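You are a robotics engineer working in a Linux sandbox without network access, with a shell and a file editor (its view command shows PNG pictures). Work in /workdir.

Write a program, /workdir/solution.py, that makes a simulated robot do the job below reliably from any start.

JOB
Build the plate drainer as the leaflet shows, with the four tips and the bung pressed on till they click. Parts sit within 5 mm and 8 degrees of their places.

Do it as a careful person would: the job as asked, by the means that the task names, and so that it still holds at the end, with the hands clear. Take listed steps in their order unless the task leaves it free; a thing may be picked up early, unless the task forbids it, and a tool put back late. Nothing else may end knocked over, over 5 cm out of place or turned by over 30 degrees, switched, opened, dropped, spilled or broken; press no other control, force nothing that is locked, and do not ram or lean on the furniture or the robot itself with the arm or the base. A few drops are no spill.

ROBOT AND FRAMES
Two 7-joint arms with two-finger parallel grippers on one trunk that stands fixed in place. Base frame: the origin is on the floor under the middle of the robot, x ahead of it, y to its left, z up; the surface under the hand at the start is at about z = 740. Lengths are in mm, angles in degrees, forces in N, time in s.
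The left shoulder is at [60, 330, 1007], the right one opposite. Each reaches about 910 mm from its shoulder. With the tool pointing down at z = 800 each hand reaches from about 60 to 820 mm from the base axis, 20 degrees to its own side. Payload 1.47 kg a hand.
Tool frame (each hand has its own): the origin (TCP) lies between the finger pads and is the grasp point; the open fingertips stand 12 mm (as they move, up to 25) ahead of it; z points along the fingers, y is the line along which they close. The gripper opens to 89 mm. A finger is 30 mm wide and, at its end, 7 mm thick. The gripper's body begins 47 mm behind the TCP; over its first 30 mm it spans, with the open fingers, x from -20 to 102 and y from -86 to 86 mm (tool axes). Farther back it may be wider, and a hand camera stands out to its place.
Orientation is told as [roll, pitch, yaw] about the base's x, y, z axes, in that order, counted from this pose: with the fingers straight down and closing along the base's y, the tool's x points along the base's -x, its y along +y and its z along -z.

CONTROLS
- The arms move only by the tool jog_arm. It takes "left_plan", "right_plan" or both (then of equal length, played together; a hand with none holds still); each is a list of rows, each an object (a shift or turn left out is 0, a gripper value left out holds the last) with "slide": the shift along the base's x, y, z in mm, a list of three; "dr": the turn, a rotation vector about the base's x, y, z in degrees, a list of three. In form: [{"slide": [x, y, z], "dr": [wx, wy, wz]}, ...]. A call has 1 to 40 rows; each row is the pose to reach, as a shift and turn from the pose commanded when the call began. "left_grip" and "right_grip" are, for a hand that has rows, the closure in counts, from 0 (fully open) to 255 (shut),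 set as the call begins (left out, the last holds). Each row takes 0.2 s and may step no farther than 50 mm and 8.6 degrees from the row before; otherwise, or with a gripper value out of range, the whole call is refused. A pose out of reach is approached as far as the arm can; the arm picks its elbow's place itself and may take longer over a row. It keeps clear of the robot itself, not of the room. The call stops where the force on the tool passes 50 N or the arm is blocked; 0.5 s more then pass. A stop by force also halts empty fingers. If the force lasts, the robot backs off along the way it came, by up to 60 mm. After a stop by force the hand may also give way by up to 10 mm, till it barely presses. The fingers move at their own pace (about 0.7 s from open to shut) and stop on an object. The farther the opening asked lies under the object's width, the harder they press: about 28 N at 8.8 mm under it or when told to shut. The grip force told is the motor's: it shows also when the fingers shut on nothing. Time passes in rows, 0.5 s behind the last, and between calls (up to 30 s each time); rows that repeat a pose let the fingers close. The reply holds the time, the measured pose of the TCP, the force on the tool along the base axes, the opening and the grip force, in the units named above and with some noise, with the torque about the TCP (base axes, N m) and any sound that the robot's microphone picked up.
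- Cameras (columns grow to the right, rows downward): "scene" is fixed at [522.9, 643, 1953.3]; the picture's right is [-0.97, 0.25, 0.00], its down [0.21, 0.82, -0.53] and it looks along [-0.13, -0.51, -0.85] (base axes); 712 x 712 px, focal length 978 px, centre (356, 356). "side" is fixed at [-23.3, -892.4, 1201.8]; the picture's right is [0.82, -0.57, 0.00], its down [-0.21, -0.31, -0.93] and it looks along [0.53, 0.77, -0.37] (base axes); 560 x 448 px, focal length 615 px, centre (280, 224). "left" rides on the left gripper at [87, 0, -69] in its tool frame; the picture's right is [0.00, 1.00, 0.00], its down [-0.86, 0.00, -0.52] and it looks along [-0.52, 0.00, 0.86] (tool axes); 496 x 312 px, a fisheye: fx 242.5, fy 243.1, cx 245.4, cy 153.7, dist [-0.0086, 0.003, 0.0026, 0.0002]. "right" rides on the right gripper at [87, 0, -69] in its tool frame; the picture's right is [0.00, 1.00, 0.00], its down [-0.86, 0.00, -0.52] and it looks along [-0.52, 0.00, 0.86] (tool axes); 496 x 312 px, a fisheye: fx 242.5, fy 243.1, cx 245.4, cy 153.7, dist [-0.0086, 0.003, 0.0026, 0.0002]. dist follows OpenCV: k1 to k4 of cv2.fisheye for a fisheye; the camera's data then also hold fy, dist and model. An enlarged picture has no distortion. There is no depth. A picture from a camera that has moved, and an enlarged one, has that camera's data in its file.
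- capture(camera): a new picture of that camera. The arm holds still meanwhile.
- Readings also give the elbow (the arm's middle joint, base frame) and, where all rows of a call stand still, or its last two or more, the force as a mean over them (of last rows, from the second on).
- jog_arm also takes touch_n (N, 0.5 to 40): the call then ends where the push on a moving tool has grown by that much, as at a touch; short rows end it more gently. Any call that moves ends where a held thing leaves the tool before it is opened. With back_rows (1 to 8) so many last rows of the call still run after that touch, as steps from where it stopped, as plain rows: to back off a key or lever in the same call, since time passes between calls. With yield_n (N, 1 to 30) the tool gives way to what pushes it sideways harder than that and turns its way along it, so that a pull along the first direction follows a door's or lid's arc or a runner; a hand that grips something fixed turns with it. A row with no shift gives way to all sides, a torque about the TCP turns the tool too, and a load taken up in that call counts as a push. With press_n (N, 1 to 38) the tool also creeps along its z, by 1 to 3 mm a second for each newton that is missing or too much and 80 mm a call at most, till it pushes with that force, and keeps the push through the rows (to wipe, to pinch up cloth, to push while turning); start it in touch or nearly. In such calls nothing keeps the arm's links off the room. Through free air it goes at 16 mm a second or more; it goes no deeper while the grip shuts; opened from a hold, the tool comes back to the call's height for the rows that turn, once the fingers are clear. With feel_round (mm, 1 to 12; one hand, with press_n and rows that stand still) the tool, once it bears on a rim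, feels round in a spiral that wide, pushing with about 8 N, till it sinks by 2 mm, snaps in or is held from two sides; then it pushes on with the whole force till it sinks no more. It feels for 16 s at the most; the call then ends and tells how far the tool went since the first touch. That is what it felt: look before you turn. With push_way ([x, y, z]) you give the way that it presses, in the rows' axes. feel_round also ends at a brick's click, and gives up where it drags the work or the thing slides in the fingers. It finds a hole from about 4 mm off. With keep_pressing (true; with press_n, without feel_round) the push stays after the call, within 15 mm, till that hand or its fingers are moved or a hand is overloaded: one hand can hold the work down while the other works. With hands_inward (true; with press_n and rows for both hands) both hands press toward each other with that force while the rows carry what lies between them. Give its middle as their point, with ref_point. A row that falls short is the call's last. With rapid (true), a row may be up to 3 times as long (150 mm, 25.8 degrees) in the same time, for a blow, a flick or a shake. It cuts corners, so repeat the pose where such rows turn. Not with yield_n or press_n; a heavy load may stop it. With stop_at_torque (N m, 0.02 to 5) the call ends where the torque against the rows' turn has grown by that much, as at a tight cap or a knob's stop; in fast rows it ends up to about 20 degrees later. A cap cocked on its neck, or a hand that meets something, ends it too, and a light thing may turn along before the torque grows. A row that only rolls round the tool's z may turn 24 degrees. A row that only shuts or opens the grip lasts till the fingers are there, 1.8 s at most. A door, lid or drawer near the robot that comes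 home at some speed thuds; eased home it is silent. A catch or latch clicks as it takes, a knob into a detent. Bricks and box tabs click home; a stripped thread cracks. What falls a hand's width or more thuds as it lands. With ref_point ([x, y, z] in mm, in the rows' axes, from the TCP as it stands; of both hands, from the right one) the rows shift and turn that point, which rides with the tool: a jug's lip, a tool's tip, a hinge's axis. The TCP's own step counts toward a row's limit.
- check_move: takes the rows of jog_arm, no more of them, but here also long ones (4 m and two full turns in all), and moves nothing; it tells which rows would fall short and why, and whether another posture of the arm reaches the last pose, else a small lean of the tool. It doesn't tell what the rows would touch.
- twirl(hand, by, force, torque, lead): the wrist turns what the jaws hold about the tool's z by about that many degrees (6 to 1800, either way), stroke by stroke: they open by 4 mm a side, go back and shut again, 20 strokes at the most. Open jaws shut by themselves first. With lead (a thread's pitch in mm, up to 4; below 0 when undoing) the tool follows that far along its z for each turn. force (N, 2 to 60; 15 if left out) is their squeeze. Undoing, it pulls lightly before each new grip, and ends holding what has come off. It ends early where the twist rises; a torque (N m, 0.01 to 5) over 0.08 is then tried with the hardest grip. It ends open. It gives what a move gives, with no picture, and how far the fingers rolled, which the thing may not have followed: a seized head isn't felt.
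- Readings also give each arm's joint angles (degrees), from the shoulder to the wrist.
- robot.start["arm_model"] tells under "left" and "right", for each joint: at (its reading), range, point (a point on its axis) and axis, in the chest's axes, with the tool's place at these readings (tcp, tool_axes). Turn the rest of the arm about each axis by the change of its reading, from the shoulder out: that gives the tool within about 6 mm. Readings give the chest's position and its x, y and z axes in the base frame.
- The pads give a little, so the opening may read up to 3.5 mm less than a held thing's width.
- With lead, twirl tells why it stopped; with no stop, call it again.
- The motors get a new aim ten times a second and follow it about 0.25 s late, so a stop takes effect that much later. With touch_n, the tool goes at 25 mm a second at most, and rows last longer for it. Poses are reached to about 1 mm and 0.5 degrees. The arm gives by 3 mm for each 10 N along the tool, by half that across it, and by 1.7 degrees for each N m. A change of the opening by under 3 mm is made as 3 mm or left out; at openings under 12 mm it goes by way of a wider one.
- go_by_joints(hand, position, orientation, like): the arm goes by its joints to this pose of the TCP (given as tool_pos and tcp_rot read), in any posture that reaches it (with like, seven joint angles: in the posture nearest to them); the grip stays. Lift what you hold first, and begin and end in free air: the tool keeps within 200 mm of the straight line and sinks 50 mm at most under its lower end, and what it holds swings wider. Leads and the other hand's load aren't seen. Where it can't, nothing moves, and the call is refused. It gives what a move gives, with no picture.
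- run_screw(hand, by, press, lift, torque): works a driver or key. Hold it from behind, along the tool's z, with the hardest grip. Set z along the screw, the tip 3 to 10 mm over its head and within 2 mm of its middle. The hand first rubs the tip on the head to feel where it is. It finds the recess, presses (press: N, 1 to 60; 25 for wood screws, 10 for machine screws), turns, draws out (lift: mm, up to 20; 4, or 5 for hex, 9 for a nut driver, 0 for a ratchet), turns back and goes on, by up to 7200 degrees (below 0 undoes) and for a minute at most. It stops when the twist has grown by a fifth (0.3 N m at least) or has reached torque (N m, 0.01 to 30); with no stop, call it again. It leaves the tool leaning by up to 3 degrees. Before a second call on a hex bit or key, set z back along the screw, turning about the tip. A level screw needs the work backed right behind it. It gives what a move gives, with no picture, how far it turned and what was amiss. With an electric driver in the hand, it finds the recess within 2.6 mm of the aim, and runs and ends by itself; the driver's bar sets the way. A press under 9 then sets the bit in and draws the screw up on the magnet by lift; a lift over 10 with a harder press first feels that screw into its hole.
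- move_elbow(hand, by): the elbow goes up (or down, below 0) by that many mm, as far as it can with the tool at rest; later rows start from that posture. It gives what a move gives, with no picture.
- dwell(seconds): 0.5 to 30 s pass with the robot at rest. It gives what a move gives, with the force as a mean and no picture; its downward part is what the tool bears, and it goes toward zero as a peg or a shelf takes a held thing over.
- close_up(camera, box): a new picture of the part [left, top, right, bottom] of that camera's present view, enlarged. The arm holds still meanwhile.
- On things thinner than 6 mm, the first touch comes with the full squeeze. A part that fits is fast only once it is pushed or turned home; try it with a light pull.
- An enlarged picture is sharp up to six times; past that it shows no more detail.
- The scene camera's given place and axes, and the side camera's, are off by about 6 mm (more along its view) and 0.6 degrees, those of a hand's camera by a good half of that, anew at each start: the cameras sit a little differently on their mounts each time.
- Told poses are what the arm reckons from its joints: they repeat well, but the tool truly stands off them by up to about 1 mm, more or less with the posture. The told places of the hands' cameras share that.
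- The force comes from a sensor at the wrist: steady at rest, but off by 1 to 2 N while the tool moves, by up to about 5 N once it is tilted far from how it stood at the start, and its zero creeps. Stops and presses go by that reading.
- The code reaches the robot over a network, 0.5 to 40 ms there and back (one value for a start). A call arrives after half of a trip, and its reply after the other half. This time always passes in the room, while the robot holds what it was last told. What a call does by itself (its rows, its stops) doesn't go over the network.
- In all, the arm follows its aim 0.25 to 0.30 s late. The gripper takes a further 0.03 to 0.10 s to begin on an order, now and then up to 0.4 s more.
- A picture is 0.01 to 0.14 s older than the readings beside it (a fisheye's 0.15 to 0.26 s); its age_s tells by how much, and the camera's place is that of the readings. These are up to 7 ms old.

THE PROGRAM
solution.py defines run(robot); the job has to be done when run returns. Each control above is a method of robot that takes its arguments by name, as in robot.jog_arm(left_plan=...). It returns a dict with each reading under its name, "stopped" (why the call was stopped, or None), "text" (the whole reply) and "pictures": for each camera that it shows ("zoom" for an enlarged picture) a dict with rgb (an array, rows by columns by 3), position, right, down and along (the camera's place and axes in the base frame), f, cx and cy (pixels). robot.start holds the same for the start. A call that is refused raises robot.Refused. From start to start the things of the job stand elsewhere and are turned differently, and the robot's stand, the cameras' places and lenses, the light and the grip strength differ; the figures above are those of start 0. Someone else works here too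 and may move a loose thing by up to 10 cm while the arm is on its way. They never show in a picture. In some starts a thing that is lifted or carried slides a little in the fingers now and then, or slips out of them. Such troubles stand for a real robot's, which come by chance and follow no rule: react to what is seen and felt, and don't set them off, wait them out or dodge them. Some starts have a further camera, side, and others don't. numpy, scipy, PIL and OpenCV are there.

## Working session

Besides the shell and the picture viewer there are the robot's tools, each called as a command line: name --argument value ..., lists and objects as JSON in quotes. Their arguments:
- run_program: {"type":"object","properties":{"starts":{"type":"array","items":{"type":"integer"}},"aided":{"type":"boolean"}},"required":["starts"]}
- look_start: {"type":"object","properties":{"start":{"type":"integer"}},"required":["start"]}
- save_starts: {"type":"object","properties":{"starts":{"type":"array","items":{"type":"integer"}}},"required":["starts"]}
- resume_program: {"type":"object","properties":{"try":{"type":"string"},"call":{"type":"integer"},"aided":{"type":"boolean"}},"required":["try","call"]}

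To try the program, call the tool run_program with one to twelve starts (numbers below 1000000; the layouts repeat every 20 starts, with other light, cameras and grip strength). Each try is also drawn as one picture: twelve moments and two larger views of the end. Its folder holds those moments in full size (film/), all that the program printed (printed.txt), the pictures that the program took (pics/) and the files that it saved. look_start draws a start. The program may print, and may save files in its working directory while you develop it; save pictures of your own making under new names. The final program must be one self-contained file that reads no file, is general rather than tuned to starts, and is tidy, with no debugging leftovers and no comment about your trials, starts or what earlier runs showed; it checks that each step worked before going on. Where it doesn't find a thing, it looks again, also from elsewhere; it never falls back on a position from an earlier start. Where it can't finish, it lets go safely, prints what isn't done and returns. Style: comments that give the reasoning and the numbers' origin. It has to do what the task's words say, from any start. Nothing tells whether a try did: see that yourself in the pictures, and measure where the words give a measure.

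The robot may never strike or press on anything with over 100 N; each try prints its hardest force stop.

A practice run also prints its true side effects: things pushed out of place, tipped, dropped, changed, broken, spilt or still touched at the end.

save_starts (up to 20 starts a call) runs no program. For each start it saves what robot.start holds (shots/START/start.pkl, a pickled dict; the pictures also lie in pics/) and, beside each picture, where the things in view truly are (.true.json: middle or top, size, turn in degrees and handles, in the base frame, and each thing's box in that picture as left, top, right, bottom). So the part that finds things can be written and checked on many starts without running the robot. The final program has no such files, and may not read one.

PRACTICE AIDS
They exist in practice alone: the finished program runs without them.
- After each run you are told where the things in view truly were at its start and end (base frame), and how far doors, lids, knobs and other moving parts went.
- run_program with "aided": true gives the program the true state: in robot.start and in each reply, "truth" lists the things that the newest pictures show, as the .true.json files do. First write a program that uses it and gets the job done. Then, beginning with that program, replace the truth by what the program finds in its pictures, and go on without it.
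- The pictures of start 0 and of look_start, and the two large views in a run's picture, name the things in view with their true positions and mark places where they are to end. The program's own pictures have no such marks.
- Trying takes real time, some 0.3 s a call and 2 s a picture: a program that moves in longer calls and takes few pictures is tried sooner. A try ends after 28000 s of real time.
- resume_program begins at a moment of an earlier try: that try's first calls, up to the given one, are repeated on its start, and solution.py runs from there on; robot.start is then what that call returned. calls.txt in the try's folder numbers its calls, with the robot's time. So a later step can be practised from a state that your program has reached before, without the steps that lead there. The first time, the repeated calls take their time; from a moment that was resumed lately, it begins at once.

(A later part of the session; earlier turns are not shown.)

View /workdir/tmp/a.png

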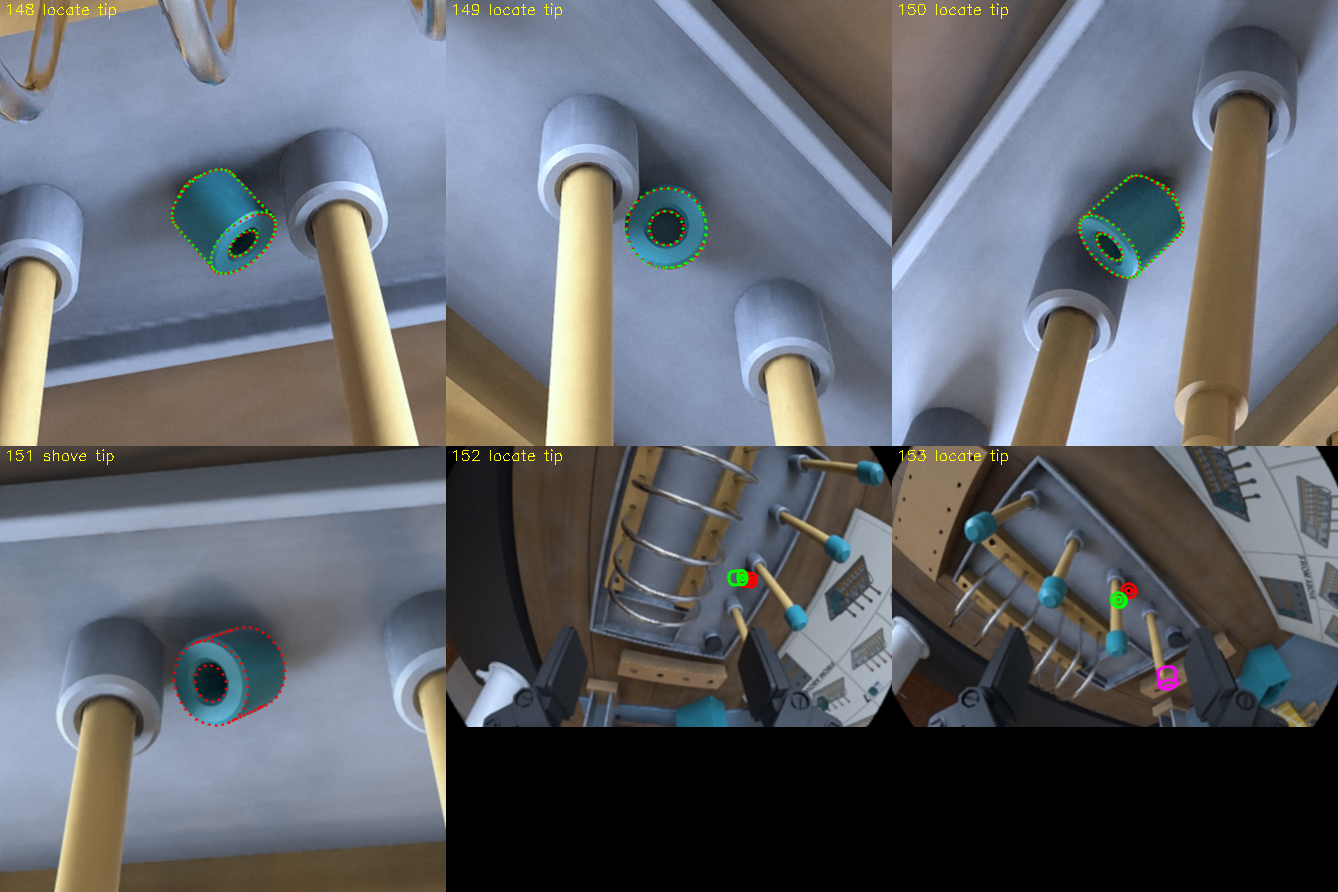

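```bash
cd /workdir; wc -l src/*.py; cat mk.sh; grep -n "def " src/p6_job.py src/p5_plan.py
```

```text
    32 src/dbg0.py
    72 src/dbg1.py
    16 src/e_bung.py
    15 src/e_drop.py
    31 src/e_drop2.py
    31 src/e_drop3.py
    28 src/e_holder.py
    19 src/e_joints.py
    17 src/e_lean.py
    25 src/e_meet.py
    23 src/e_off.py
    15 src/e_press.py
    12 src/e_shove.py
    11 src/e_slide.py
    38 src/e_survey.py
   377 src/p1_geom.py
   141 src/p1b_kit.py
   195 src/p2_view.py
   134 src/p2b_search.py
   116 src/p2c_hunt.py
   194 src/p3_hand.py
   192 src/p4_scene.py
   298 src/p5_plan.py
   716 src/p6_job.py
  2748 total
#!/bin/sh
cd /workdir/src
cat p1_geom.py p1b_kit.py p2_view.py p2b_search.py p2c_hunt.py p3_hand.py p4_scene.py p5_plan.py p6_job.py > ../final.py
cat ../final.py dbg0.py dbg1.py "$@" > ../solution.py
cd ..; python3 -c "import solution"
src/p6_job.py:13:    def __init__(self, robot):
src/p6_job.py:19:    def above(self, hand, T):
src/p6_job.py:22:    def rise(self, hand):
src/p6_job.py:27:    def park(self, hand):
src/p6_job.py:35:    def refresh(self, hand):
src/p6_job.py:39:    def other(self, hand):
src/p6_job.py:42:    def take_turn(self, hand):
src/p6_job.py:45:    def way(self, hand, goal):
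src/p6_job.py:51:        def room(way):
src/p6_job.py:61:    def fly(self, hand, goal, opening=None):
src/p6_job.py:70:    def survey(self, places):
src/p6_job.py:79:    def circle(self, target, count, points=None, azimuth=45):
src/p6_job.py:94:    def close_looks(self, kind, T):
src/p6_job.py:97:    def find(self, kind, count, views, ignore=()):
src/p6_job.py:111:    def tell_bung(self, guesses):
src/p6_job.py:122:    def find_base(self, hand):
src/p6_job.py:133:    def calibrate(self, hand):
src/p6_job.py:164:    def take_stock(self):
src/p6_job.py:181:    def find_missing(self, views):
src/p6_job.py:190:    def around(self, thing):
src/p6_job.py:195:    def measure(self, thing, views, play, least, start=None):
src/p6_job.py:205:    def measure_on_table(self, thing, views, least):
src/p6_job.py:209:    def find_again(self, thing):
src/p6_job.py:216:    def locate(self, part):
src/p6_job.py:243:    def guesses(self, part, place, views):
src/p6_job.py:257:    def openness(self, T):
src/p6_job.py:268:    def note(self, part, T):
src/p6_job.py:293:    def sight(self, hand, part):
src/p6_job.py:310:    def grab(self, hand, part, grasp):
src/p6_job.py:322:    def check_hold(self, part):
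src/p6_job.py:326:    def fit_held(self, part, views, play, shift=0):
src/p6_job.py:332:    def check_grasp(self, part):
src/p6_job.py:343:    def confirm(self, part, fit, least):
src/p6_job.py:349:    def pick(self, plan):
src/p6_job.py:356:        def tool(back):
src/p6_job.py:391:    def lift_out(self, part, unloaded):
src/p6_job.py:401:    def shove(self, plan):
src/p6_job.py:416:    def carry(self, part, goal):
src/p6_job.py:425:    def hand_over(self, plan):
src/p6_job.py:429:        def tool(back):
src/p6_job.py:450:    def let_go(self, part, back):
src/p6_job.py:459:    def set_down(self, part, where=None):
src/p6_job.py:477:    def measure_held(self, part, views, doubtful):
src/p6_job.py:494:    def measure_seat(self, hand, part, seat, doubtful):
src/p6_job.py:514:    def measure_leg(self, hand, hoop, seat):
src/p6_job.py:531:    def play_of(part):
src/p6_job.py:537:    def lower(self, hand, T, depth, force):
src/p6_job.py:544:    def press(self, hand, part, force):
src/p6_job.py:559:    def push_home(self, hand, part, T, depth, left):
src/p6_job.py:568:    def insert(self, part, seat):
src/p6_job.py:575:        def tool(height, nudge=(0, 0)):
src/p6_job.py:579:        def hover():
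src/p6_job.py:621:    def doubt(self, *seats):
src/p6_job.py:629:    def held(self):
src/p6_job.py:637:    def advance(self, seat):
src/p6_job.py:662:    def inspect(self):
src/p6_job.py:672:    def fill_seats(self):
src/p6_job.py:687:    def build(self):
src/p6_job.py:692:    def withdraw(self):
src/p6_job.py:706:def run(robot):
src/p5_plan.py:19:def cheaper(*plans):
src/p5_plan.py:23:def cheapest_first(costs):
src/p5_plan.py:28:def cruising(T, points):
src/p5_plan.py:39:    def __init__(self, scene, hands):
src/p5_plan.py:43:    def effort(self, hand, tools):
src/p5_plan.py:52:    def crowding(self, part, where, grasp):
src/p5_plan.py:63:    def best_turn(self, hand, part, where, grasp):
src/p5_plan.py:73:    def plan(self, seat):
src/p5_plan.py:79:        def at_seat(hand, grasp):
src/p5_plan.py:94:    def direct(self, parts, at_seat):
src/p5_plan.py:105:    def pinches(self, part, hands):
src/p5_plan.py:142:    def meeting(self, plan, taker, second, risk):
src/p5_plan.py:152:    def fit_together(first, second):
src/p5_plan.py:161:    def by_other_hand(self, part, at_seat):
src/p5_plan.py:182:    def by_better_place(self, part):
src/p5_plan.py:191:    def free_spots(self, part):
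src/p5_plan.py:201:    def resting_place(self, hand, part, grasp, spots):
src/p5_plan.py:218:    def shoves(self, part, terrain):
src/p5_plan.py:233:        def blocked(shifts):
src/p5_plan.py:245:    def by_shoving(self, part):
src/p5_plan.py:272:    def side_view(self, hand, part):
src/p5_plan.py:287:    def viewpoint(self, hand, target, azimuth):
```

```bash
cd /workdir; sed -n 1,300p src/p5_plan.py
```

```text
# ---------------------------------------------------------------- choosing hand and grasp

@dataclass
class Plan:
    """Who picks which part, and how. With `via`, the part is first brought to that pose: to be handed
    over to `taker` with the grasp `second`, or else to be set down. With `stroke`, it is only shoved there."""
    cost: float
    hand: Hand = None
    part: Thing = None
    grasp: Grasp = None
    via: np.ndarray = None
    taker: Hand = None
    second: Grasp = None
    stroke: np.ndarray = None


def cheaper(*plans):
    return min(plans, key=lambda plan: plan.cost)


def cheapest_first(costs):
    """The indices of the finite costs in a table."""
    return zip(*np.unravel_index(np.argsort(costs, axis=None)[:np.isfinite(costs).sum()], costs.shape))


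def cruising(T, points):
    """The pose straight above or below `T` at which these points in it clear everything."""
    return raised(T, CRUISE - apply(T, points)[:, 2].min())


# Where the hands may meet, their fingertips' middle: the y axis runs from the right hand to the left.
MEETINGS = np.array([flat(x, y, 950, yaw) @ pose(turn=(0, spin, 0)) for x in (340, 410, 480) for y in (-100, 0, 100)
                     for yaw in (-25, 0, 25) for spin in range(0, 360, 30)])


class Planner:
    def __init__(self, scene, hands):
        self.scene, self.hands = scene, hands
        self.failed = []  # (hand, tool pose) at which something did not work

    def effort(self, hand, tools):
        """At these poses and on the way down to them."""
        above = tools.copy()
        above[..., 2, 3] = np.maximum(tools[..., 2, 3], CRUISE + 28)
        cost = np.maximum(hand.effort(tools), hand.effort(above))
        for T in [T for by, T in self.failed if by is hand]:
            cost = cost + 12 * ((norm(tools[..., :3, 3] - T[:3, 3], axis=-1) < 15) & (abs(tools - T)[..., :3, :3].max((-1, -2)) < 0.4))
        return cost

    def crowding(self, part, where, grasp):
        """On the hand's way in and once it has shut. The last 2 mm are left out: the fingertips may end on what bears the part."""
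        cost, upright = 0, min(abs(where[2, 2]), where[2, :3] @ grasp.back) > 0.99
        for by in (0,) if upright else (0, 15, 35, 70):
            cost = max(cost, self.scene.crowding(raised(where @ grasp.backed(by), 2), grasp.opening, part))
            if cost == np.inf or gap_to(part.kind.shape, apply(grasp.backed(by), hand_bulk(grasp.opening))) < 1.5:
                return np.inf
        if part.fallen and self.scene.crowding(raised(where @ grasp.tool, 2), grasp.width, part) == np.inf:
            return np.inf
        return cost

    def best_turn(self, hand, part, where, grasp):
        """The (cost, turn) that suits the hand best, of the turns that leave a part at `where` the same."""
        turns, best = part.kind.symmetries, (np.inf, None)
        efforts = self.effort(hand, where @ turns @ grasp.tool)
        for k in np.argsort(efforts):
            if efforts[k] < best[0]:
                cost = efforts[k] + self.crowding(part, where, grasp.turned(turns[k]))
                best = (cost, turns[k]) if cost < best[0] else best
        return best

    def plan(self, seat):
        """Straight to the seat if that can be done, else by way of the other hand, else by way of a better place."""
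        parts = self.scene.loose(seat.kind)
        parts = [part for part in parts if part.fallen][:1] or parts

        @functools.cache
        def at_seat(hand, grasp):
            return grasp.cost + self.best_turn(hand, parts[0], seat.pose, grasp)[0]

        best = self.direct(parts, at_seat)
        if best.cost > 20:
            best = cheaper(best, self.by_other_hand(parts[0], at_seat))
        if best.hand is None:
            best = self.by_better_place(parts[0])
        misses = sum(norm(T[:3, 3] - parts[0].middle) < 60 for _, T in self.failed)
        if parts[0].parent is None and (best.hand is None or misses % 4 == 3):
            best = self.by_shoving(parts[0]) or best
        if best.hand is None:
            raise Trouble(f'no hand can get at the {seat.kind.name}')
        return best

    def direct(self, parts, at_seat):
        best = Plan(np.inf)
        for grasp, hand, part in itertools.product(parts[0].kind.grasps, self.hands, parts):
            # A parked hand has to change places first. A part at the end of a row comes out more freely.
            cost = 0.4 * (abs(hand.pose[1, 3]) > 480) + sum(norm(other.middle - part.middle) < 50 for other in parts)
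            if cost + grasp.cost < best.cost and cost + at_seat(hand, grasp) < best.cost:
                more, turn = self.best_turn(hand, part, part.pose, grasp)
                if turn is not None:
                    best = cheaper(best, Plan(cost + at_seat(hand, grasp) + more, hand, part, grasp.turned(turn)))
        return best

    def pinches(self, part, hands):
        """Yields the ways to pick a part up as it lies, about in the order of their cost.

        They are drawn at random: the hand leans, the fingertips `bite` past the pinched point, which lies
        `aside` of the fingers' middle, and the fingers open by more or less `slack`.
        """
        random, count, up = np.random.default_rng(len(self.failed)), 40000, part.pose[2, :3]
        points, axes, widths, extras = map(np.array, zip(*part.kind.pinches))
        odds = np.exp(-(axes @ up / 0.3) ** 2 - extras / 8) * (abs(axes @ up) < 0.65)
        k = random.choice(len(odds), count, p=odds / odds.sum())
        axes, widths, slope = axes[k] * random.choice([-1, 1], (count, 1)), widths[k], axes[k] @ up
        lean, bite, aside, slack = (random.choice(values, count) for values in (
            np.arange(-30, 55, 7.5), (2, 3, 4, 5, 6, 8, 12), (-12, -6, 0, 6, 12), (5, 8, 11)))
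        backs = unit(np.cross(axes, np.cross(up, axes)))
        tools = frame(points[k], axes, Rotation.from_rotvec(lean[:, None] * axes, degrees=True).apply(-backs))
        tools[:, :3, 3] += aside[:, None] * tools[:, :3, 0] + (bite - fingertip(widths))[:, None] * tools[:, :3, 2]
        own = extras[k] + (slope / 0.2) ** 2 + (lean / 20) ** 2 + abs(aside) / 8 + 8 / bite + (11 - slack) / 2.5
        costs = np.array([self.effort(hand, part.pose @ tools) for hand in hands]) + own
        terrain = self.scene.terrain(part, clutter=0)
        for opening in np.unique(widths + slack):  # the map of heights quickly sorts out those that collide
            rest = np.flatnonzero((widths + slack == opening) & np.isfinite(costs).any(0))
            for bulk in (gripper_shape(opening).boxes.reshape(-1, 3), hand_bulk(opening)[::5]):
                hit = lift_needed(terrain, apply(part.pose @ tools[rest], bulk)) > 1.5
                costs[:, rest[hit]], rest = np.inf, rest[~hit]
        # Of pinches that are much alike, the cheapest that fits stands for all.
        families = np.rint(np.c_[tools[:, :3, 1], points[k] / 4, (lean + 1) / 15, aside / 13, bite > 4.5])
        tries = collections.Counter()
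        for side, n in cheapest_first(costs):
            family = side, *families[n]
            tries[family] += 1
            for back in (backs[n], -tools[n, :3, 2]) if tries[family] < 4 else ():
                grasp = Grasp(tools[n], widths[n], widths[n] + slack[n], own[n], back)
                if (crowding := self.crowding(part, part.pose, grasp)) < np.inf:
                    tries[family] = np.inf
                    yield costs[side, n], Plan(costs[side, n] + crowding, hands[side], part, grasp)
                    break

    def meeting(self, plan, taker, second, risk):
        """The plan, ending with a hand-over at the place that suits both arms best."""
        left, right = (plan.grasp, second)[::plan.hand.side]
        across = unit(right.tool[:3, 2] - left.tool[:3, 2])
        up = unit(np.cross(across, np.cross(0.001 * left.tool[:3, 0] - left.tool[:3, 2], across)))  # also if they face each other
        poses = MEETINGS @ inv(frame((left.tool[:3, 3] + right.tool[:3, 3]) / 2, across, up))
        costs = plan.hand.effort(poses @ plan.grasp.tool) + taker.effort(poses @ second.tool) + read(risk, MEETINGS[:, :3, 3]) / 3
        return replace(plan, cost=plan.cost + costs.min(), via=poses[costs.argmin()], taker=taker, second=second)

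    @staticmethod
    def fit_together(first, second):
        """Whether two hands can hold a part, and come and go along their fingers. Their bodies are known less well."""
        points, shape = hand_bulk(second.opening), hand_shape(first.opening)
        for one, two in ((0, 0), (0, 15), (15, 0), (0, 40), (40, 0)):
            placed = apply(inv(first.tool @ pose((0, 0, -one))) @ second.tool @ pose((0, 0, -two)), points)
            if gap_to(shape, placed) < 2 or gap_to(shape, placed[points[:, 2] < -20]) < 8:
                return False
        return True

    def by_other_hand(self, part, at_seat):
        """One hand picks the part up as it lies and holds it out; the other takes it as it has to go in."""
        best, risk = Plan(np.inf), self.scene.risk(part)
        turns = part.kind.symmetries[::3 if part.kind.turns == 24 else 1]
        takers = {giver: taker for giver, taker in (self.hands, self.hands[::-1])
                  if min(at_seat(taker, grasp) for grasp in part.kind.grasps) < np.inf}
        for least, first in itertools.islice(self.pinches(part, list(takers)), 150 * bool(takers)):
            if least + 8 > best.cost:
                break
            taker = takers[first.hand]
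            for grasp, turn in itertools.product(part.kind.grasps, turns):
                plan, second = replace(first, cost=first.cost + at_seat(taker, grasp) + 4), grasp.turned(turn)
                if plan.cost + 2 < best.cost and second.tool[:3, 2] @ first.grasp.tool[:3, 2] < 0.6:
                    plan = self.meeting(plan, taker, second, risk)
                    if plan.cost < best.cost and self.fit_together(first.grasp, second):
                        best = plan
        if best.hand is not None:
            points = [apply(grasp.tool, hand_bulk(grasp.opening)) for grasp in (best.grasp, best.second)]
            best.via = cruising(best.via, np.vstack([*points, part.kind.shape.edges[:, :3]]))
        return best

    def by_better_place(self, part):
        best, spots = Plan(np.inf), self.free_spots(part)
        for least, plan in itertools.islice(self.pinches(part, self.hands), 100):
            if least + 8 > best.cost:
                break
            cost, where = self.resting_place(plan.hand, part, plan.grasp, spots)
            best = cheaper(best, replace(plan, cost=plan.cost + cost, via=where))
        return best

    def free_spots(self, part):
        """The terrain, and the places on it (with their costs) that have most room and that both hands reach well."""
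        terrain = self.scene.terrain(part)
        room = CELL * cv2.distanceTransform(np.uint8(terrain <= TABLE) * self.scene.safe, cv2.DIST_L2, 5)[::8, ::8]
        places, room = GRID[::8, ::8][room > 12], room[room > 12]
        tools = np.array([[tool_pose((*place, TABLE + 30), heading) for heading in (-60, 0, 60)] for place in places])
        costs = 250 / room + read(self.scene.risk(part), places) + sum(np.minimum(hand.effort(tools).min(1), 8) for hand in self.hands)
        best = np.argsort(costs)[:16]
        return widened(terrain, 8), places[best], costs[best] - costs.min()

    def resting_place(self, hand, part, grasp, spots):
        """The (cost, pose) at which to let go of a part so that it stands up, or at least lies on its side."""
        terrain, places, costs = spots
        shape = part.kind.shape
        poses = np.array([tool_pose((0, 0, 0), heading, lean) for heading in range(0, 360, 30)
                          for lean in (-28, -15, 0, 15, 30, 45, 55)]) @ inv(grasp.tool)
        own, points = shape.boxes.reshape(-1, 3), apply(grasp.tool, hand_bulk(grasp.opening)[::5])
        drop = np.maximum(apply(poses, own)[..., 2].min(1) - apply(poses, points)[..., 2].min(1), 0)
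        poses[:, :2, 3] -= apply(poses, [shape.middle])[:, 0, :2]
        poses[:, 2, 3] += drop - apply(poses, own)[..., 2].min(1)
        poses = np.array([flat(*place, TABLE) @ poses for place in places])
        tilt = tilt_of(poses)
        outcome = np.interp(tilt, (0, 15, 40, 90, 110, 135), (0, 1, 8, 14, 15, 28)) if part.kind.look else abs(tilt - 90) / 10
        costs = costs[:, None] + self.effort(hand, poses @ grasp.tool) + outcome + drop / 3
        costs[lift_needed(terrain, apply(poses, np.vstack([points, shape.edges[::3, :3]]))) > 2] = np.inf
        return costs.min(), poses.reshape(-1, 4, 4)[costs.argmin()]

    def shoves(self, part, terrain):
        """Yields tool poses behind a part, drawn at random, and ever longer strokes with which the shut fingers can push it."""
        random, count = np.random.default_rng(len(self.failed)), 50000
        lanes = np.add.outer(np.arange(0, 360, 90), np.linspace(-7, 7, 15))  # the narrow ones run along the base's walls
        angles = yaw_of(self.scene.things[0].pose) + np.r_[np.arange(0, 360, 6), lanes.ravel()]
        tools = random.choice([tool_pose((0, 0, 0), heading, lean) for heading in angles
                               for lean in (-25, -7, 0, 0, 7, 15, 30, 45)], count)
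        ways, k = np.array([flat(0, 0, 0, angle)[:3, 0] for angle in angles]), random.integers(len(angles), size=count)
        outline, bottom = part.points - part.middle, part.kind.shape.underside(part.pose)[:, 2].min()
        rear = np.where(abs(np.cross(Z, ways) @ outline.T) < 12, -ways @ outline.T, -40).max(1) + abs(part.kind.shape.edges[:, 6]).max()
        along, face = ways[k], apply(tools, [(x, y, fingertip(0)) for x in (-15, 15) for y in (-7, 7)])
        behind = rear[k] + np.einsum('npi,ni->np', face - face.mean(1, keepdims=True), along).max(1) + 3
        tools[:, :3, 3] = part.middle - behind[:, None] * along - face.mean(1) + random.uniform(-6, 6, (count, 1)) * np.cross(Z, along)
        tools[:, 2, 3] = bottom + np.clip(random.uniform(0.3, 1.6, count) * (part.middle[2] - bottom), 2, 16) - face[..., 2].min(1)

        def blocked(shifts):
            points = part.points[::1 + len(outline) // 60]
            return (read(terrain, points + shifts[..., None, :]) > points[:, 2] + 2.5).mean(-1)

        n, corners = np.arange(count), gripper_shape(0).boxes
        for length in range(0, 141, 5):
            for bulk, most in ((corners[[0, 4]], 20000), (corners, 6000), (hand_bulk(0)[::5], 1500)):
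                n = n[lift_needed(terrain, apply(tools[n], bulk.reshape(-1, 3)) + length * along[n, None]) < 0][:most]
            n = n[blocked(length * along[n]) <= blocked(0 * X) + 0.03]
            if length in (15, 25, 40, 70, 100, 140):
                yield tools[n], length * along[n], (length - 3) * along[n]

    def by_shoving(self, part):
        """The shove that brings a part to where a pinch fits, else the one that gains most room; None if there is none."""
        terrain, points = self.scene.terrain(part, clutter=0), part.points[::10]
        tools, strokes, shifts = map(np.concatenate, zip(*self.shoves(part, terrain)))
        # Beyond 600 mm the hands can lean one way only, and could not shove it back.
        ends, cramp = tools.copy(), self.scene.risk(part) / 2 + np.maximum(norm(GRID, axis=2) - 600, 0) / 6
        ends[:, :3, 3] += strokes
        for height, need in ((5, 15), (60, 60)):
            room = CELL * cv2.distanceTransform(np.uint8(terrain < points[:, 2].min() + height), cv2.DIST_L2, 5)
            cramp = cramp + 12 * np.exp(-room / need)
        costs = np.array([np.maximum(self.effort(hand, tools), self.effort(hand, ends)) / 3 for hand in self.hands])
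        costs += read(cramp, points + shifts[:, None]).mean(1) + (tilt_of(tools @ DOWN) / 25) ** 2 + norm(strokes, axis=1) / 100
        for place in part.shoved_from:  # never back to where it was stuck before
            costs += 20 * np.exp(-norm(part.middle + shifts - place, axis=1) / 15)
        plans, where = {}, part.pose
        for side, n in cheapest_first(costs):
            plan = Plan(costs[side, n], self.hands[side], part, Grasp(inv(where) @ tools[n], 0, 0), stroke=strokes[n])
            plans.setdefault(tuple(shifts[n] // 15), replace(plan, via=pose(shifts[n]) @ where))
        try:
            for plan in list(plans.values())[:10]:
                part.put(plan.via, None)
                if next(self.pinches(part, self.hands), None):
                    return plan
        finally:
            part.put(where, None)
        return next(iter(plans.values()), None)

    def side_view(self, hand, part):
        """The tool pose from which a free hand sees most squarely what the other one holds, or None."""
        holder = part.parent
        tools = np.array([tool_pose((0, 0, 0), heading, lean) for heading in range(0, 360, 15) for lean in (-28, -14, 0)] * 2)
        cameras, distances = tools @ hand.mount, np.repeat([310, 380], len(tools) // 2)
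        tools[:, :3, 3] = part.middle - distances[:, None] * cameras[:, :3, 2] - cameras[:, :3, 3]
        tools[:, 2, 3] = np.maximum(tools[:, 2, 3], CRUISE + 28)
        toward_own_side = (tools[:, 1, 3] - holder.pose[1, 3]) * hand.side
        costs = hand.effort(tools) / 2 - 12 * abs(cameras[:, :3, 2] @ holder.pose[:3, 1]) + distances / 40 - toward_own_side / 40
        for T in tools[np.argsort(costs)[:np.isfinite(costs).sum()]]:
            points = apply(inv(holder.pose) @ T, hand_bulk(89))
            if self.scene.crowding(T, 89) < 2.5 and hand_shape(round(holder.opening)).distance(points[::5]) > 25:
                return T
        return None

    def viewpoint(self, hand, target, azimuth):
        """The (cost, tool pose) for a look at the target from above and from that side."""
        tools = np.array([cruising(tool_pose((0, 0, 0), heading, lean), [(-16, 0, 26)])
                          for heading in range(0, 360, 20) for lean in (0, 15, 30)])
        tools, radii = np.tile(tools, (4, 1, 1)), np.repeat([150, 110, 70, 20], len(tools))
        eyes = target[:2] + radii[:, None] * flat(0, 0, 0, azimuth)[:2, 0]
        tools[:, :2, 3] = eyes - (tools @ hand.mount)[:, :2, 3]
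        cameras = tools @ hand.mount
        aside = angle_between(unit(target - cameras[:, :3, 3]), cameras[:, :3, 2])
        costs = hand.effort(tools) / 2 + (aside / 18) ** 2 + (150 - radii) / 25
        return next(((costs[k], tools[k]) for k in np.argsort(costs)
                     if costs[k] < 15 and self.scene.crowding(tools[k], 89) < 2.5), (15, None))
```

```bash
cd /workdir; sed -n 205,470p src/p6_job.py
```

```text
    def measure_on_table(self, thing, views, least):
        level = flat(*thing.pose[:2, 3], TABLE, yaw_of(thing.pose))
        return self.measure(thing, views, (2, 2, 0.6, 0.15, 0.15, 1), least, level)

    def find_again(self, thing):
        """The base or a stand is not where it was: search the table anew."""
        found = self.find(thing.kind, 1, self.survey(SURVEY), [thing])
        if not found:
            raise Hopeless(f'the {thing.kind.name} was not found again')
        thing.put(found[0], None)

    def locate(self, part):
        """Find a part that fell or was moved, however it lies: near where it was, then ever farther from there.

        Wide pictures give guesses and enlarged ones test them. A part that is really there gets a support
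        over 0.6 unless it is half hidden, the hoop's mirroring wire over 0.5; holes, shadows and rims get less.
        """
        kind, best, sure = part.kind, (0.0, None), 0.5 if part.kind is HOOP else 0.6
        places = np.array(list(itertools.product((300, 500, 700), range(-400, 401, 200))))
        places = sorted(places[read(widened(self.scene.safe, 70), places) > 0], key=lambda at: norm(at - part.middle[:2]))
        for place, sides in [(part.middle[:2], 4), (part.middle[:2], 5), *((place, 4) for place in places)]:
            for score, T in self.guesses(part, place, self.circle(np.r_[place, TABLE + 20], sides))[:3]:
                close = self.close_looks(kind, T)
                for shift in (2.5, 1.5):
                    fit = fit_fallen(kind, T, close, self.scene, shift, kind.twins)
                    T = fit.pose
                foreign = read(self.scene.clutter, apply(T, kind.shape.middle))  # there it may well be a look-alike
                if self.scene.has_room_for(kind, T):
                    if fit.support > sure + 0.12 * foreign:
                        return self.note(part, T)
                    if not foreign:
                        best = max(best, (fit.support + score / 2, T), key=lambda pair: pair[0])
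            if best[0] > 0.72 and sides == 5:
                break
        if best[0] <= 0.72:
            raise Hopeless(f'the {kind.name} is nowhere to be seen')
        return self.note(part, best[1])

    def guesses(self, part, place, views):
        """The (score, pose) at which the views may show a lost part, best first.

        It may well be where it was let go, or have dropped into a seat or back into its stand.
        """
        if len(views) < 2:
            return []
        kind = part.kind
        likely = [part.pose, part.origin] + [seat.pose for seat in self.scene.open_seats() if seat.kind is kind and all(seat.hosts)]
        guesses = Volume(views, place, kind, self.scene).guesses(6) + [(0.4, T) for T in likely if norm(T[:2, 3] - place) < 150]
        fits = [(score, fit_fallen(kind, T, views, self.scene, 2.5)) for score, T in guesses if score > 0.22]
        return [(score, fit.pose) for score, fit in sorted(fits, key=lambda pair: -pair[0] - pair[1].support)
                if score + fit.support > 0.75 and self.scene.has_room_for(kind, fit.pose)]

    def openness(self, T):
        """The holder's outline is the same from both ends, so look at what `T` takes for its mouth. An inner rim
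        that is there gets a support over 0.55, the bottom's rounded edge under 0.45; an unseen end counts between."""
        mouth, outward = mouth_shape(), T[:3, 2]
        rim = apply(T, mouth.edges[:, :3])
        views = self.circle(rim.mean(0), 1, rim, np.degrees(np.arctan2(outward[1], outward[0]))) if outward[2] > -0.4 else []
        views = [view for view in views if unit(view.camera[:3, 3] - rim.mean(0)) @ outward > 0.35]
        T = Fit(HOLDER.shape, T, views, np.full(6, 0.7), others=self.scene.others()).pose
        fit = Fit(mouth, T, views, np.full(6, 0.2), others=self.scene.others())
        return fit.support if fit.seen > 24 else 0.5

    def note(self, part, T):
        """Where a lost part was found: it may have dropped right into a seat, or stand as it did."""
        if part.kind is HOLDER:
            T = max(T, T @ HOLDER.turned((0, 180, 0)), key=self.openness)
        part.lost = False
        T = raised(T, min(self.scene.sunk(part.kind.shape, T), 3))  # its height is what looks from above tell worst
        for seat in self.scene.open_seats():
            if seat.kind is part.kind and all(seat.hosts) and seat.holds(T):
                return seat.take(part)
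        part.fallen = tilt_of(T) > 5 or abs(T[2, 3] - TABLE) > 2.5
        if part.kind.turns == 24 and tilt_of(T) % 175 > 5:  # any roll is as good: let a pinch's axis be level
            T = frame(T[:3, 3], unit(np.cross(Z, T[:3, 2])), T[:3, 2])
        part.put(T, None)


# ---------------------------------------------------------------- the job

# Offsets for new tries at a hole: along the pads, which a hand's camera tells worst, and across them.
# The narrowest hole, a divider's slot, leaves 1 mm at each end and 0.8 mm at each side.
NUDGES = [(0, 0), (0, 0), (0, 0), (1.5, 0), (-1.5, 0), (0, 0.8), (0, -0.8), (3, 0), (-3, 0), (0, 0)]


class Job(Scout):
    # ---- picking up and setting down

    def sight(self, hand, part):
        """Measure a part that is to be picked; it or its stand may have been moved."""
        stand = part.parent
        if stand is not None and not self.measure_on_table(stand, [hand.look()], 0.35):
            self.find_again(stand)
            raise Trouble(f'the {stand.kind.name} had been moved')
        views = [hand.look(part.points)]
        if part.fallen:
            there = self.measure(part, views, (0.6, 0.6, 0.6, 0.6, 0.6, 0.6), 0.3)
        elif stand is None:
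            there = self.measure_on_table(part, views, 0.4)
        else:
            there = self.measure(part, views, (0.6, 0.6, 0.3, 0.8, 0.8, 0.7), 0.4)
        if not there:
            part.lost = True
            raise Trouble(f'the {part.kind.name} is not where it was')

    def grab(self, hand, part, grasp):
        """Shut the fingers on a part. They draw it into their middle plane; along them it stays where it was seen."""
        x, _, z, _, pitch, _ = twist(inv(hand.pose) @ part.pose @ grasp.tool)
        hand.grip(0)
        if not max(grasp.width - 3.5, 1.5) < hand.opening < grasp.width + 2.5:
            hand.grip(grasp.opening)
            raise Trouble(f'the fingers did not shut on the {part.kind.name}')
        if part.grasp is None:
            part.origin = part.pose
        part.local, part.parent = pose((x, 0, z), (0, pitch, 0)) @ inv(grasp.tool), hand
        part.grasp, part.tries = grasp, 0

    def check_hold(self, part):
        if part.parent.opening < part.grasp.width / 2:
            raise Trouble(f'the {part.kind.name} slipped out')

    def fit_held(self, part, views, play, shift=0):
        """The play counts in the tool's axes, from between the pads; `shift` goes along them."""
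        tool = part.parent.pose
        T = flat(*shift * tool[:2, 0], 0) @ part.pose
        return Fit(part.kind.shape, T, views, play, tool @ pose((0, 0, 17)), self.around(part))

    def check_grasp(self, part):
        """A long part that was moved after the last look may be gripped all the same, and would sweep things away
        with its overhang. A rail's holes repeat, so ask not whether it fits here but whether it fits better elsewhere."""
        views = [part.parent.look()]
        fits = {x: self.fit_held(part, views, (4, 0.5, 1, 0.8, 0.8, 0.3), x) for x in range(-90, 91, 15)}
        best = max(fits.values(), key=lambda fit: fit.support)
        # A shift by one hole costs a tenth of the support. Shifts under 20 mm are measured over the seat.
        if best.support > fits[0].support + 0.05 and norm((best.pose - part.pose)[:3, 3]) > 20:
            self.let_go(part, 0)
            raise Trouble(f'the {part.kind.name} had been moved')

    def confirm(self, part, fit, least):
        self.check_hold(part)
        if fit.support < least:
            raise Trouble(f'the {part.kind.name} is not in the fingers as it was')
        part.put(fit.pose, part.parent)

    def pick(self, plan):
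        hand, part, grasp = plan.hand, plan.part, plan.grasp
        self.take_turn(hand)
        self.planner.failed.append((hand, part.pose @ grasp.tool))
        tips = apply(grasp.tool, (0, 0, fingertip(grasp.opening)))
        clear = ((part.kind.shape.edges[:, :3] - tips) @ grasp.back).max() + 10  # the fingers are off the part from here

        def tool(back):
            return part.pose @ grasp.backed(back)

        start = max(self.above(hand, tool(clear)), tool(clear), key=lambda T: T[2, 3])
        stops = [start, tool(0)] + ([] if plan.via is None else [plan.via @ grasp.tool])
        if hand.strained or not hand.can_follow(hand.rows(stops, 45)):
            self.refresh(hand)
            if not hand.can_follow(hand.rows(stops, 45)):
                raise Trouble(f'the {hand.name} arm cannot take the {part.kind.name} in that way')
        self.fly(hand, start, opening=grasp.opening)
        self.sight(hand, part)
        gently = {'touch_n': 6} if part.fallen else {}  # it may lie where the hand only just fits
        if hand.pose[2, 3] > tool(clear)[2, 3] + 44:
            hand.travel(raised(tool(clear), 20), step=30, **gently)
            self.sight(hand, part)
        hand.travel(tool(clear), step=12, **gently)
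        unloaded = hand.force[2]
        deeper = 1.5 * part.fallen  # what lies flat is pinched with the fingertips on the table
        touched = hand.move(tool(3), tool(-deeper), step=5, touch_n=3 if part.fallen else 4)
        try:
            if touched and hand.missed(tool(0)) > 4:
                raise Trouble(f'the fingers met something on their way to the {part.kind.name}')
            if touched:  # the fingertips swing forward as they shut
                hand.play([hand.aim @ pose((0, 0, min(fingertip(grasp.opening) - fingertip(grasp.width), 0) - 0.2))] * 2)
            self.grab(hand, part, grasp)
            if part.fallen:
                self.lift_out(part, unloaded)
        except Trouble:
            hand.move(tool(clear), step=10)
            part.lost = part.parent is None
            raise
        self.planner.failed.pop()
        if part.kind in (RAIL, HOLDER) and not part.fallen:
            self.check_grasp(part)

    def lift_out(self, part, unloaded):
        """Lift a part a little. None weighs 1 N: if the hand then bears more, something else has come along."""
        hand, start = part.parent, part.parent.aim
        hand.move(raised(start, 12), step=4)
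        self.check_hold(part)
        if unloaded - hand.force[2] > 1.8:
            hand.move(start, step=4)
            self.let_go(part, 0)
            raise Trouble(f'the {part.kind.name} is caught')

    def shove(self, plan):
        hand, part = plan.hand, plan.part
        start = part.pose @ plan.grasp.tool
        self.take_turn(hand)
        self.planner.failed.append((hand, start))
        self.fly(hand, self.above(hand, start), opening=0)
        self.sight(hand, part)
        part.shoved_from.append(part.middle)
        part.lost = True
        if not hand.move(raised(start, 10), step=12, touch_n=4) and not hand.move(start, step=3, touch_n=3):
            hand.move(pose(plan.stroke) @ hand.aim, step=5, touch_n=4)  # the base would slide at 5 N
            part.put(plan.via, None)
        hand.travel(raised(hand.aim, 15), step=4)
        self.rise(hand)

    def carry(self, part, goal):
        hand = part.parent
        rows = low_way(self.scene, hand, part, goal)
        if not hand.can_follow(rows):
            self.fly(hand, self.above(hand, goal))
            rows = hand.rows([goal], 18)
        hand.travel(goal, rows=rows)
        self.check_hold(part)

    def hand_over(self, plan):
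        giver, taker, part = plan.hand, plan.taker, plan.part
        self.carry(part, plan.via @ plan.grasp.tool)

        def tool(back):
            return part.pose @ plan.second.tool @ pose((0, 0, -back))

        clear = -apply(inv(plan.second.tool), part.kind.shape.edges[:, :3])[:, 2].min() + 35
        self.fly(taker, tool(130), opening=plan.second.opening)
        try:
            for play in (2.0, 0.8):
                taker.travel(tool(clear + 10 * play), step=20)
                fit = self.fit_held(part, [hand.look(part.points) for hand in self.hands], play * np.array([1, 0.5, 1, 1.5, 2, 1.5]))
                self.confirm(part, fit, 0.3)
            taker.travel(tool(clear), step=10)
            if taker.move(tool(0), step=5, touch_n=4) and taker.missed(tool(0)) > 3:
                raise Trouble(f'the {taker.name} hand could not get round the {part.kind.name}')
            self.grab(taker, part, plan.second)
        except Trouble:
            taker.move(tool(130), step=20)
            raise
        giver.grip(plan.grasp.opening)
        giver.travel(giver.aim @ pose((0, 0, -45)), giver.aim @ pose((0, 0, -120)), step=20)
        self.park(giver)

    def let_go(self, part, back):
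        hand, grasp = part.parent, part.grasp
        hand.grip(grasp.opening)
        away = part.pose[:3, :3] @ grasp.back
        part.put(part.pose, None)
        part.grasp, part.lost = None, True
        hand.travel(pose(back * away) @ hand.aim, step=10)
        self.rise(hand)

    def set_down(self, part, where=None):
        hand = part.parent
        self.take_turn(hand)
        if where is None:
            held = replace(part.grasp, tool=inv(part.local))
            cost, where = self.planner.resting_place(hand, part, held, self.planner.free_spots(part))
            if cost == np.inf:
                raise Trouble(f'there is no room to set the {part.kind.name} down')
        T = where @ inv(part.local)
        self.planner.failed.append((hand, T))
        self.carry(part, raised(T, 20))
        self.planner.failed.pop()
```

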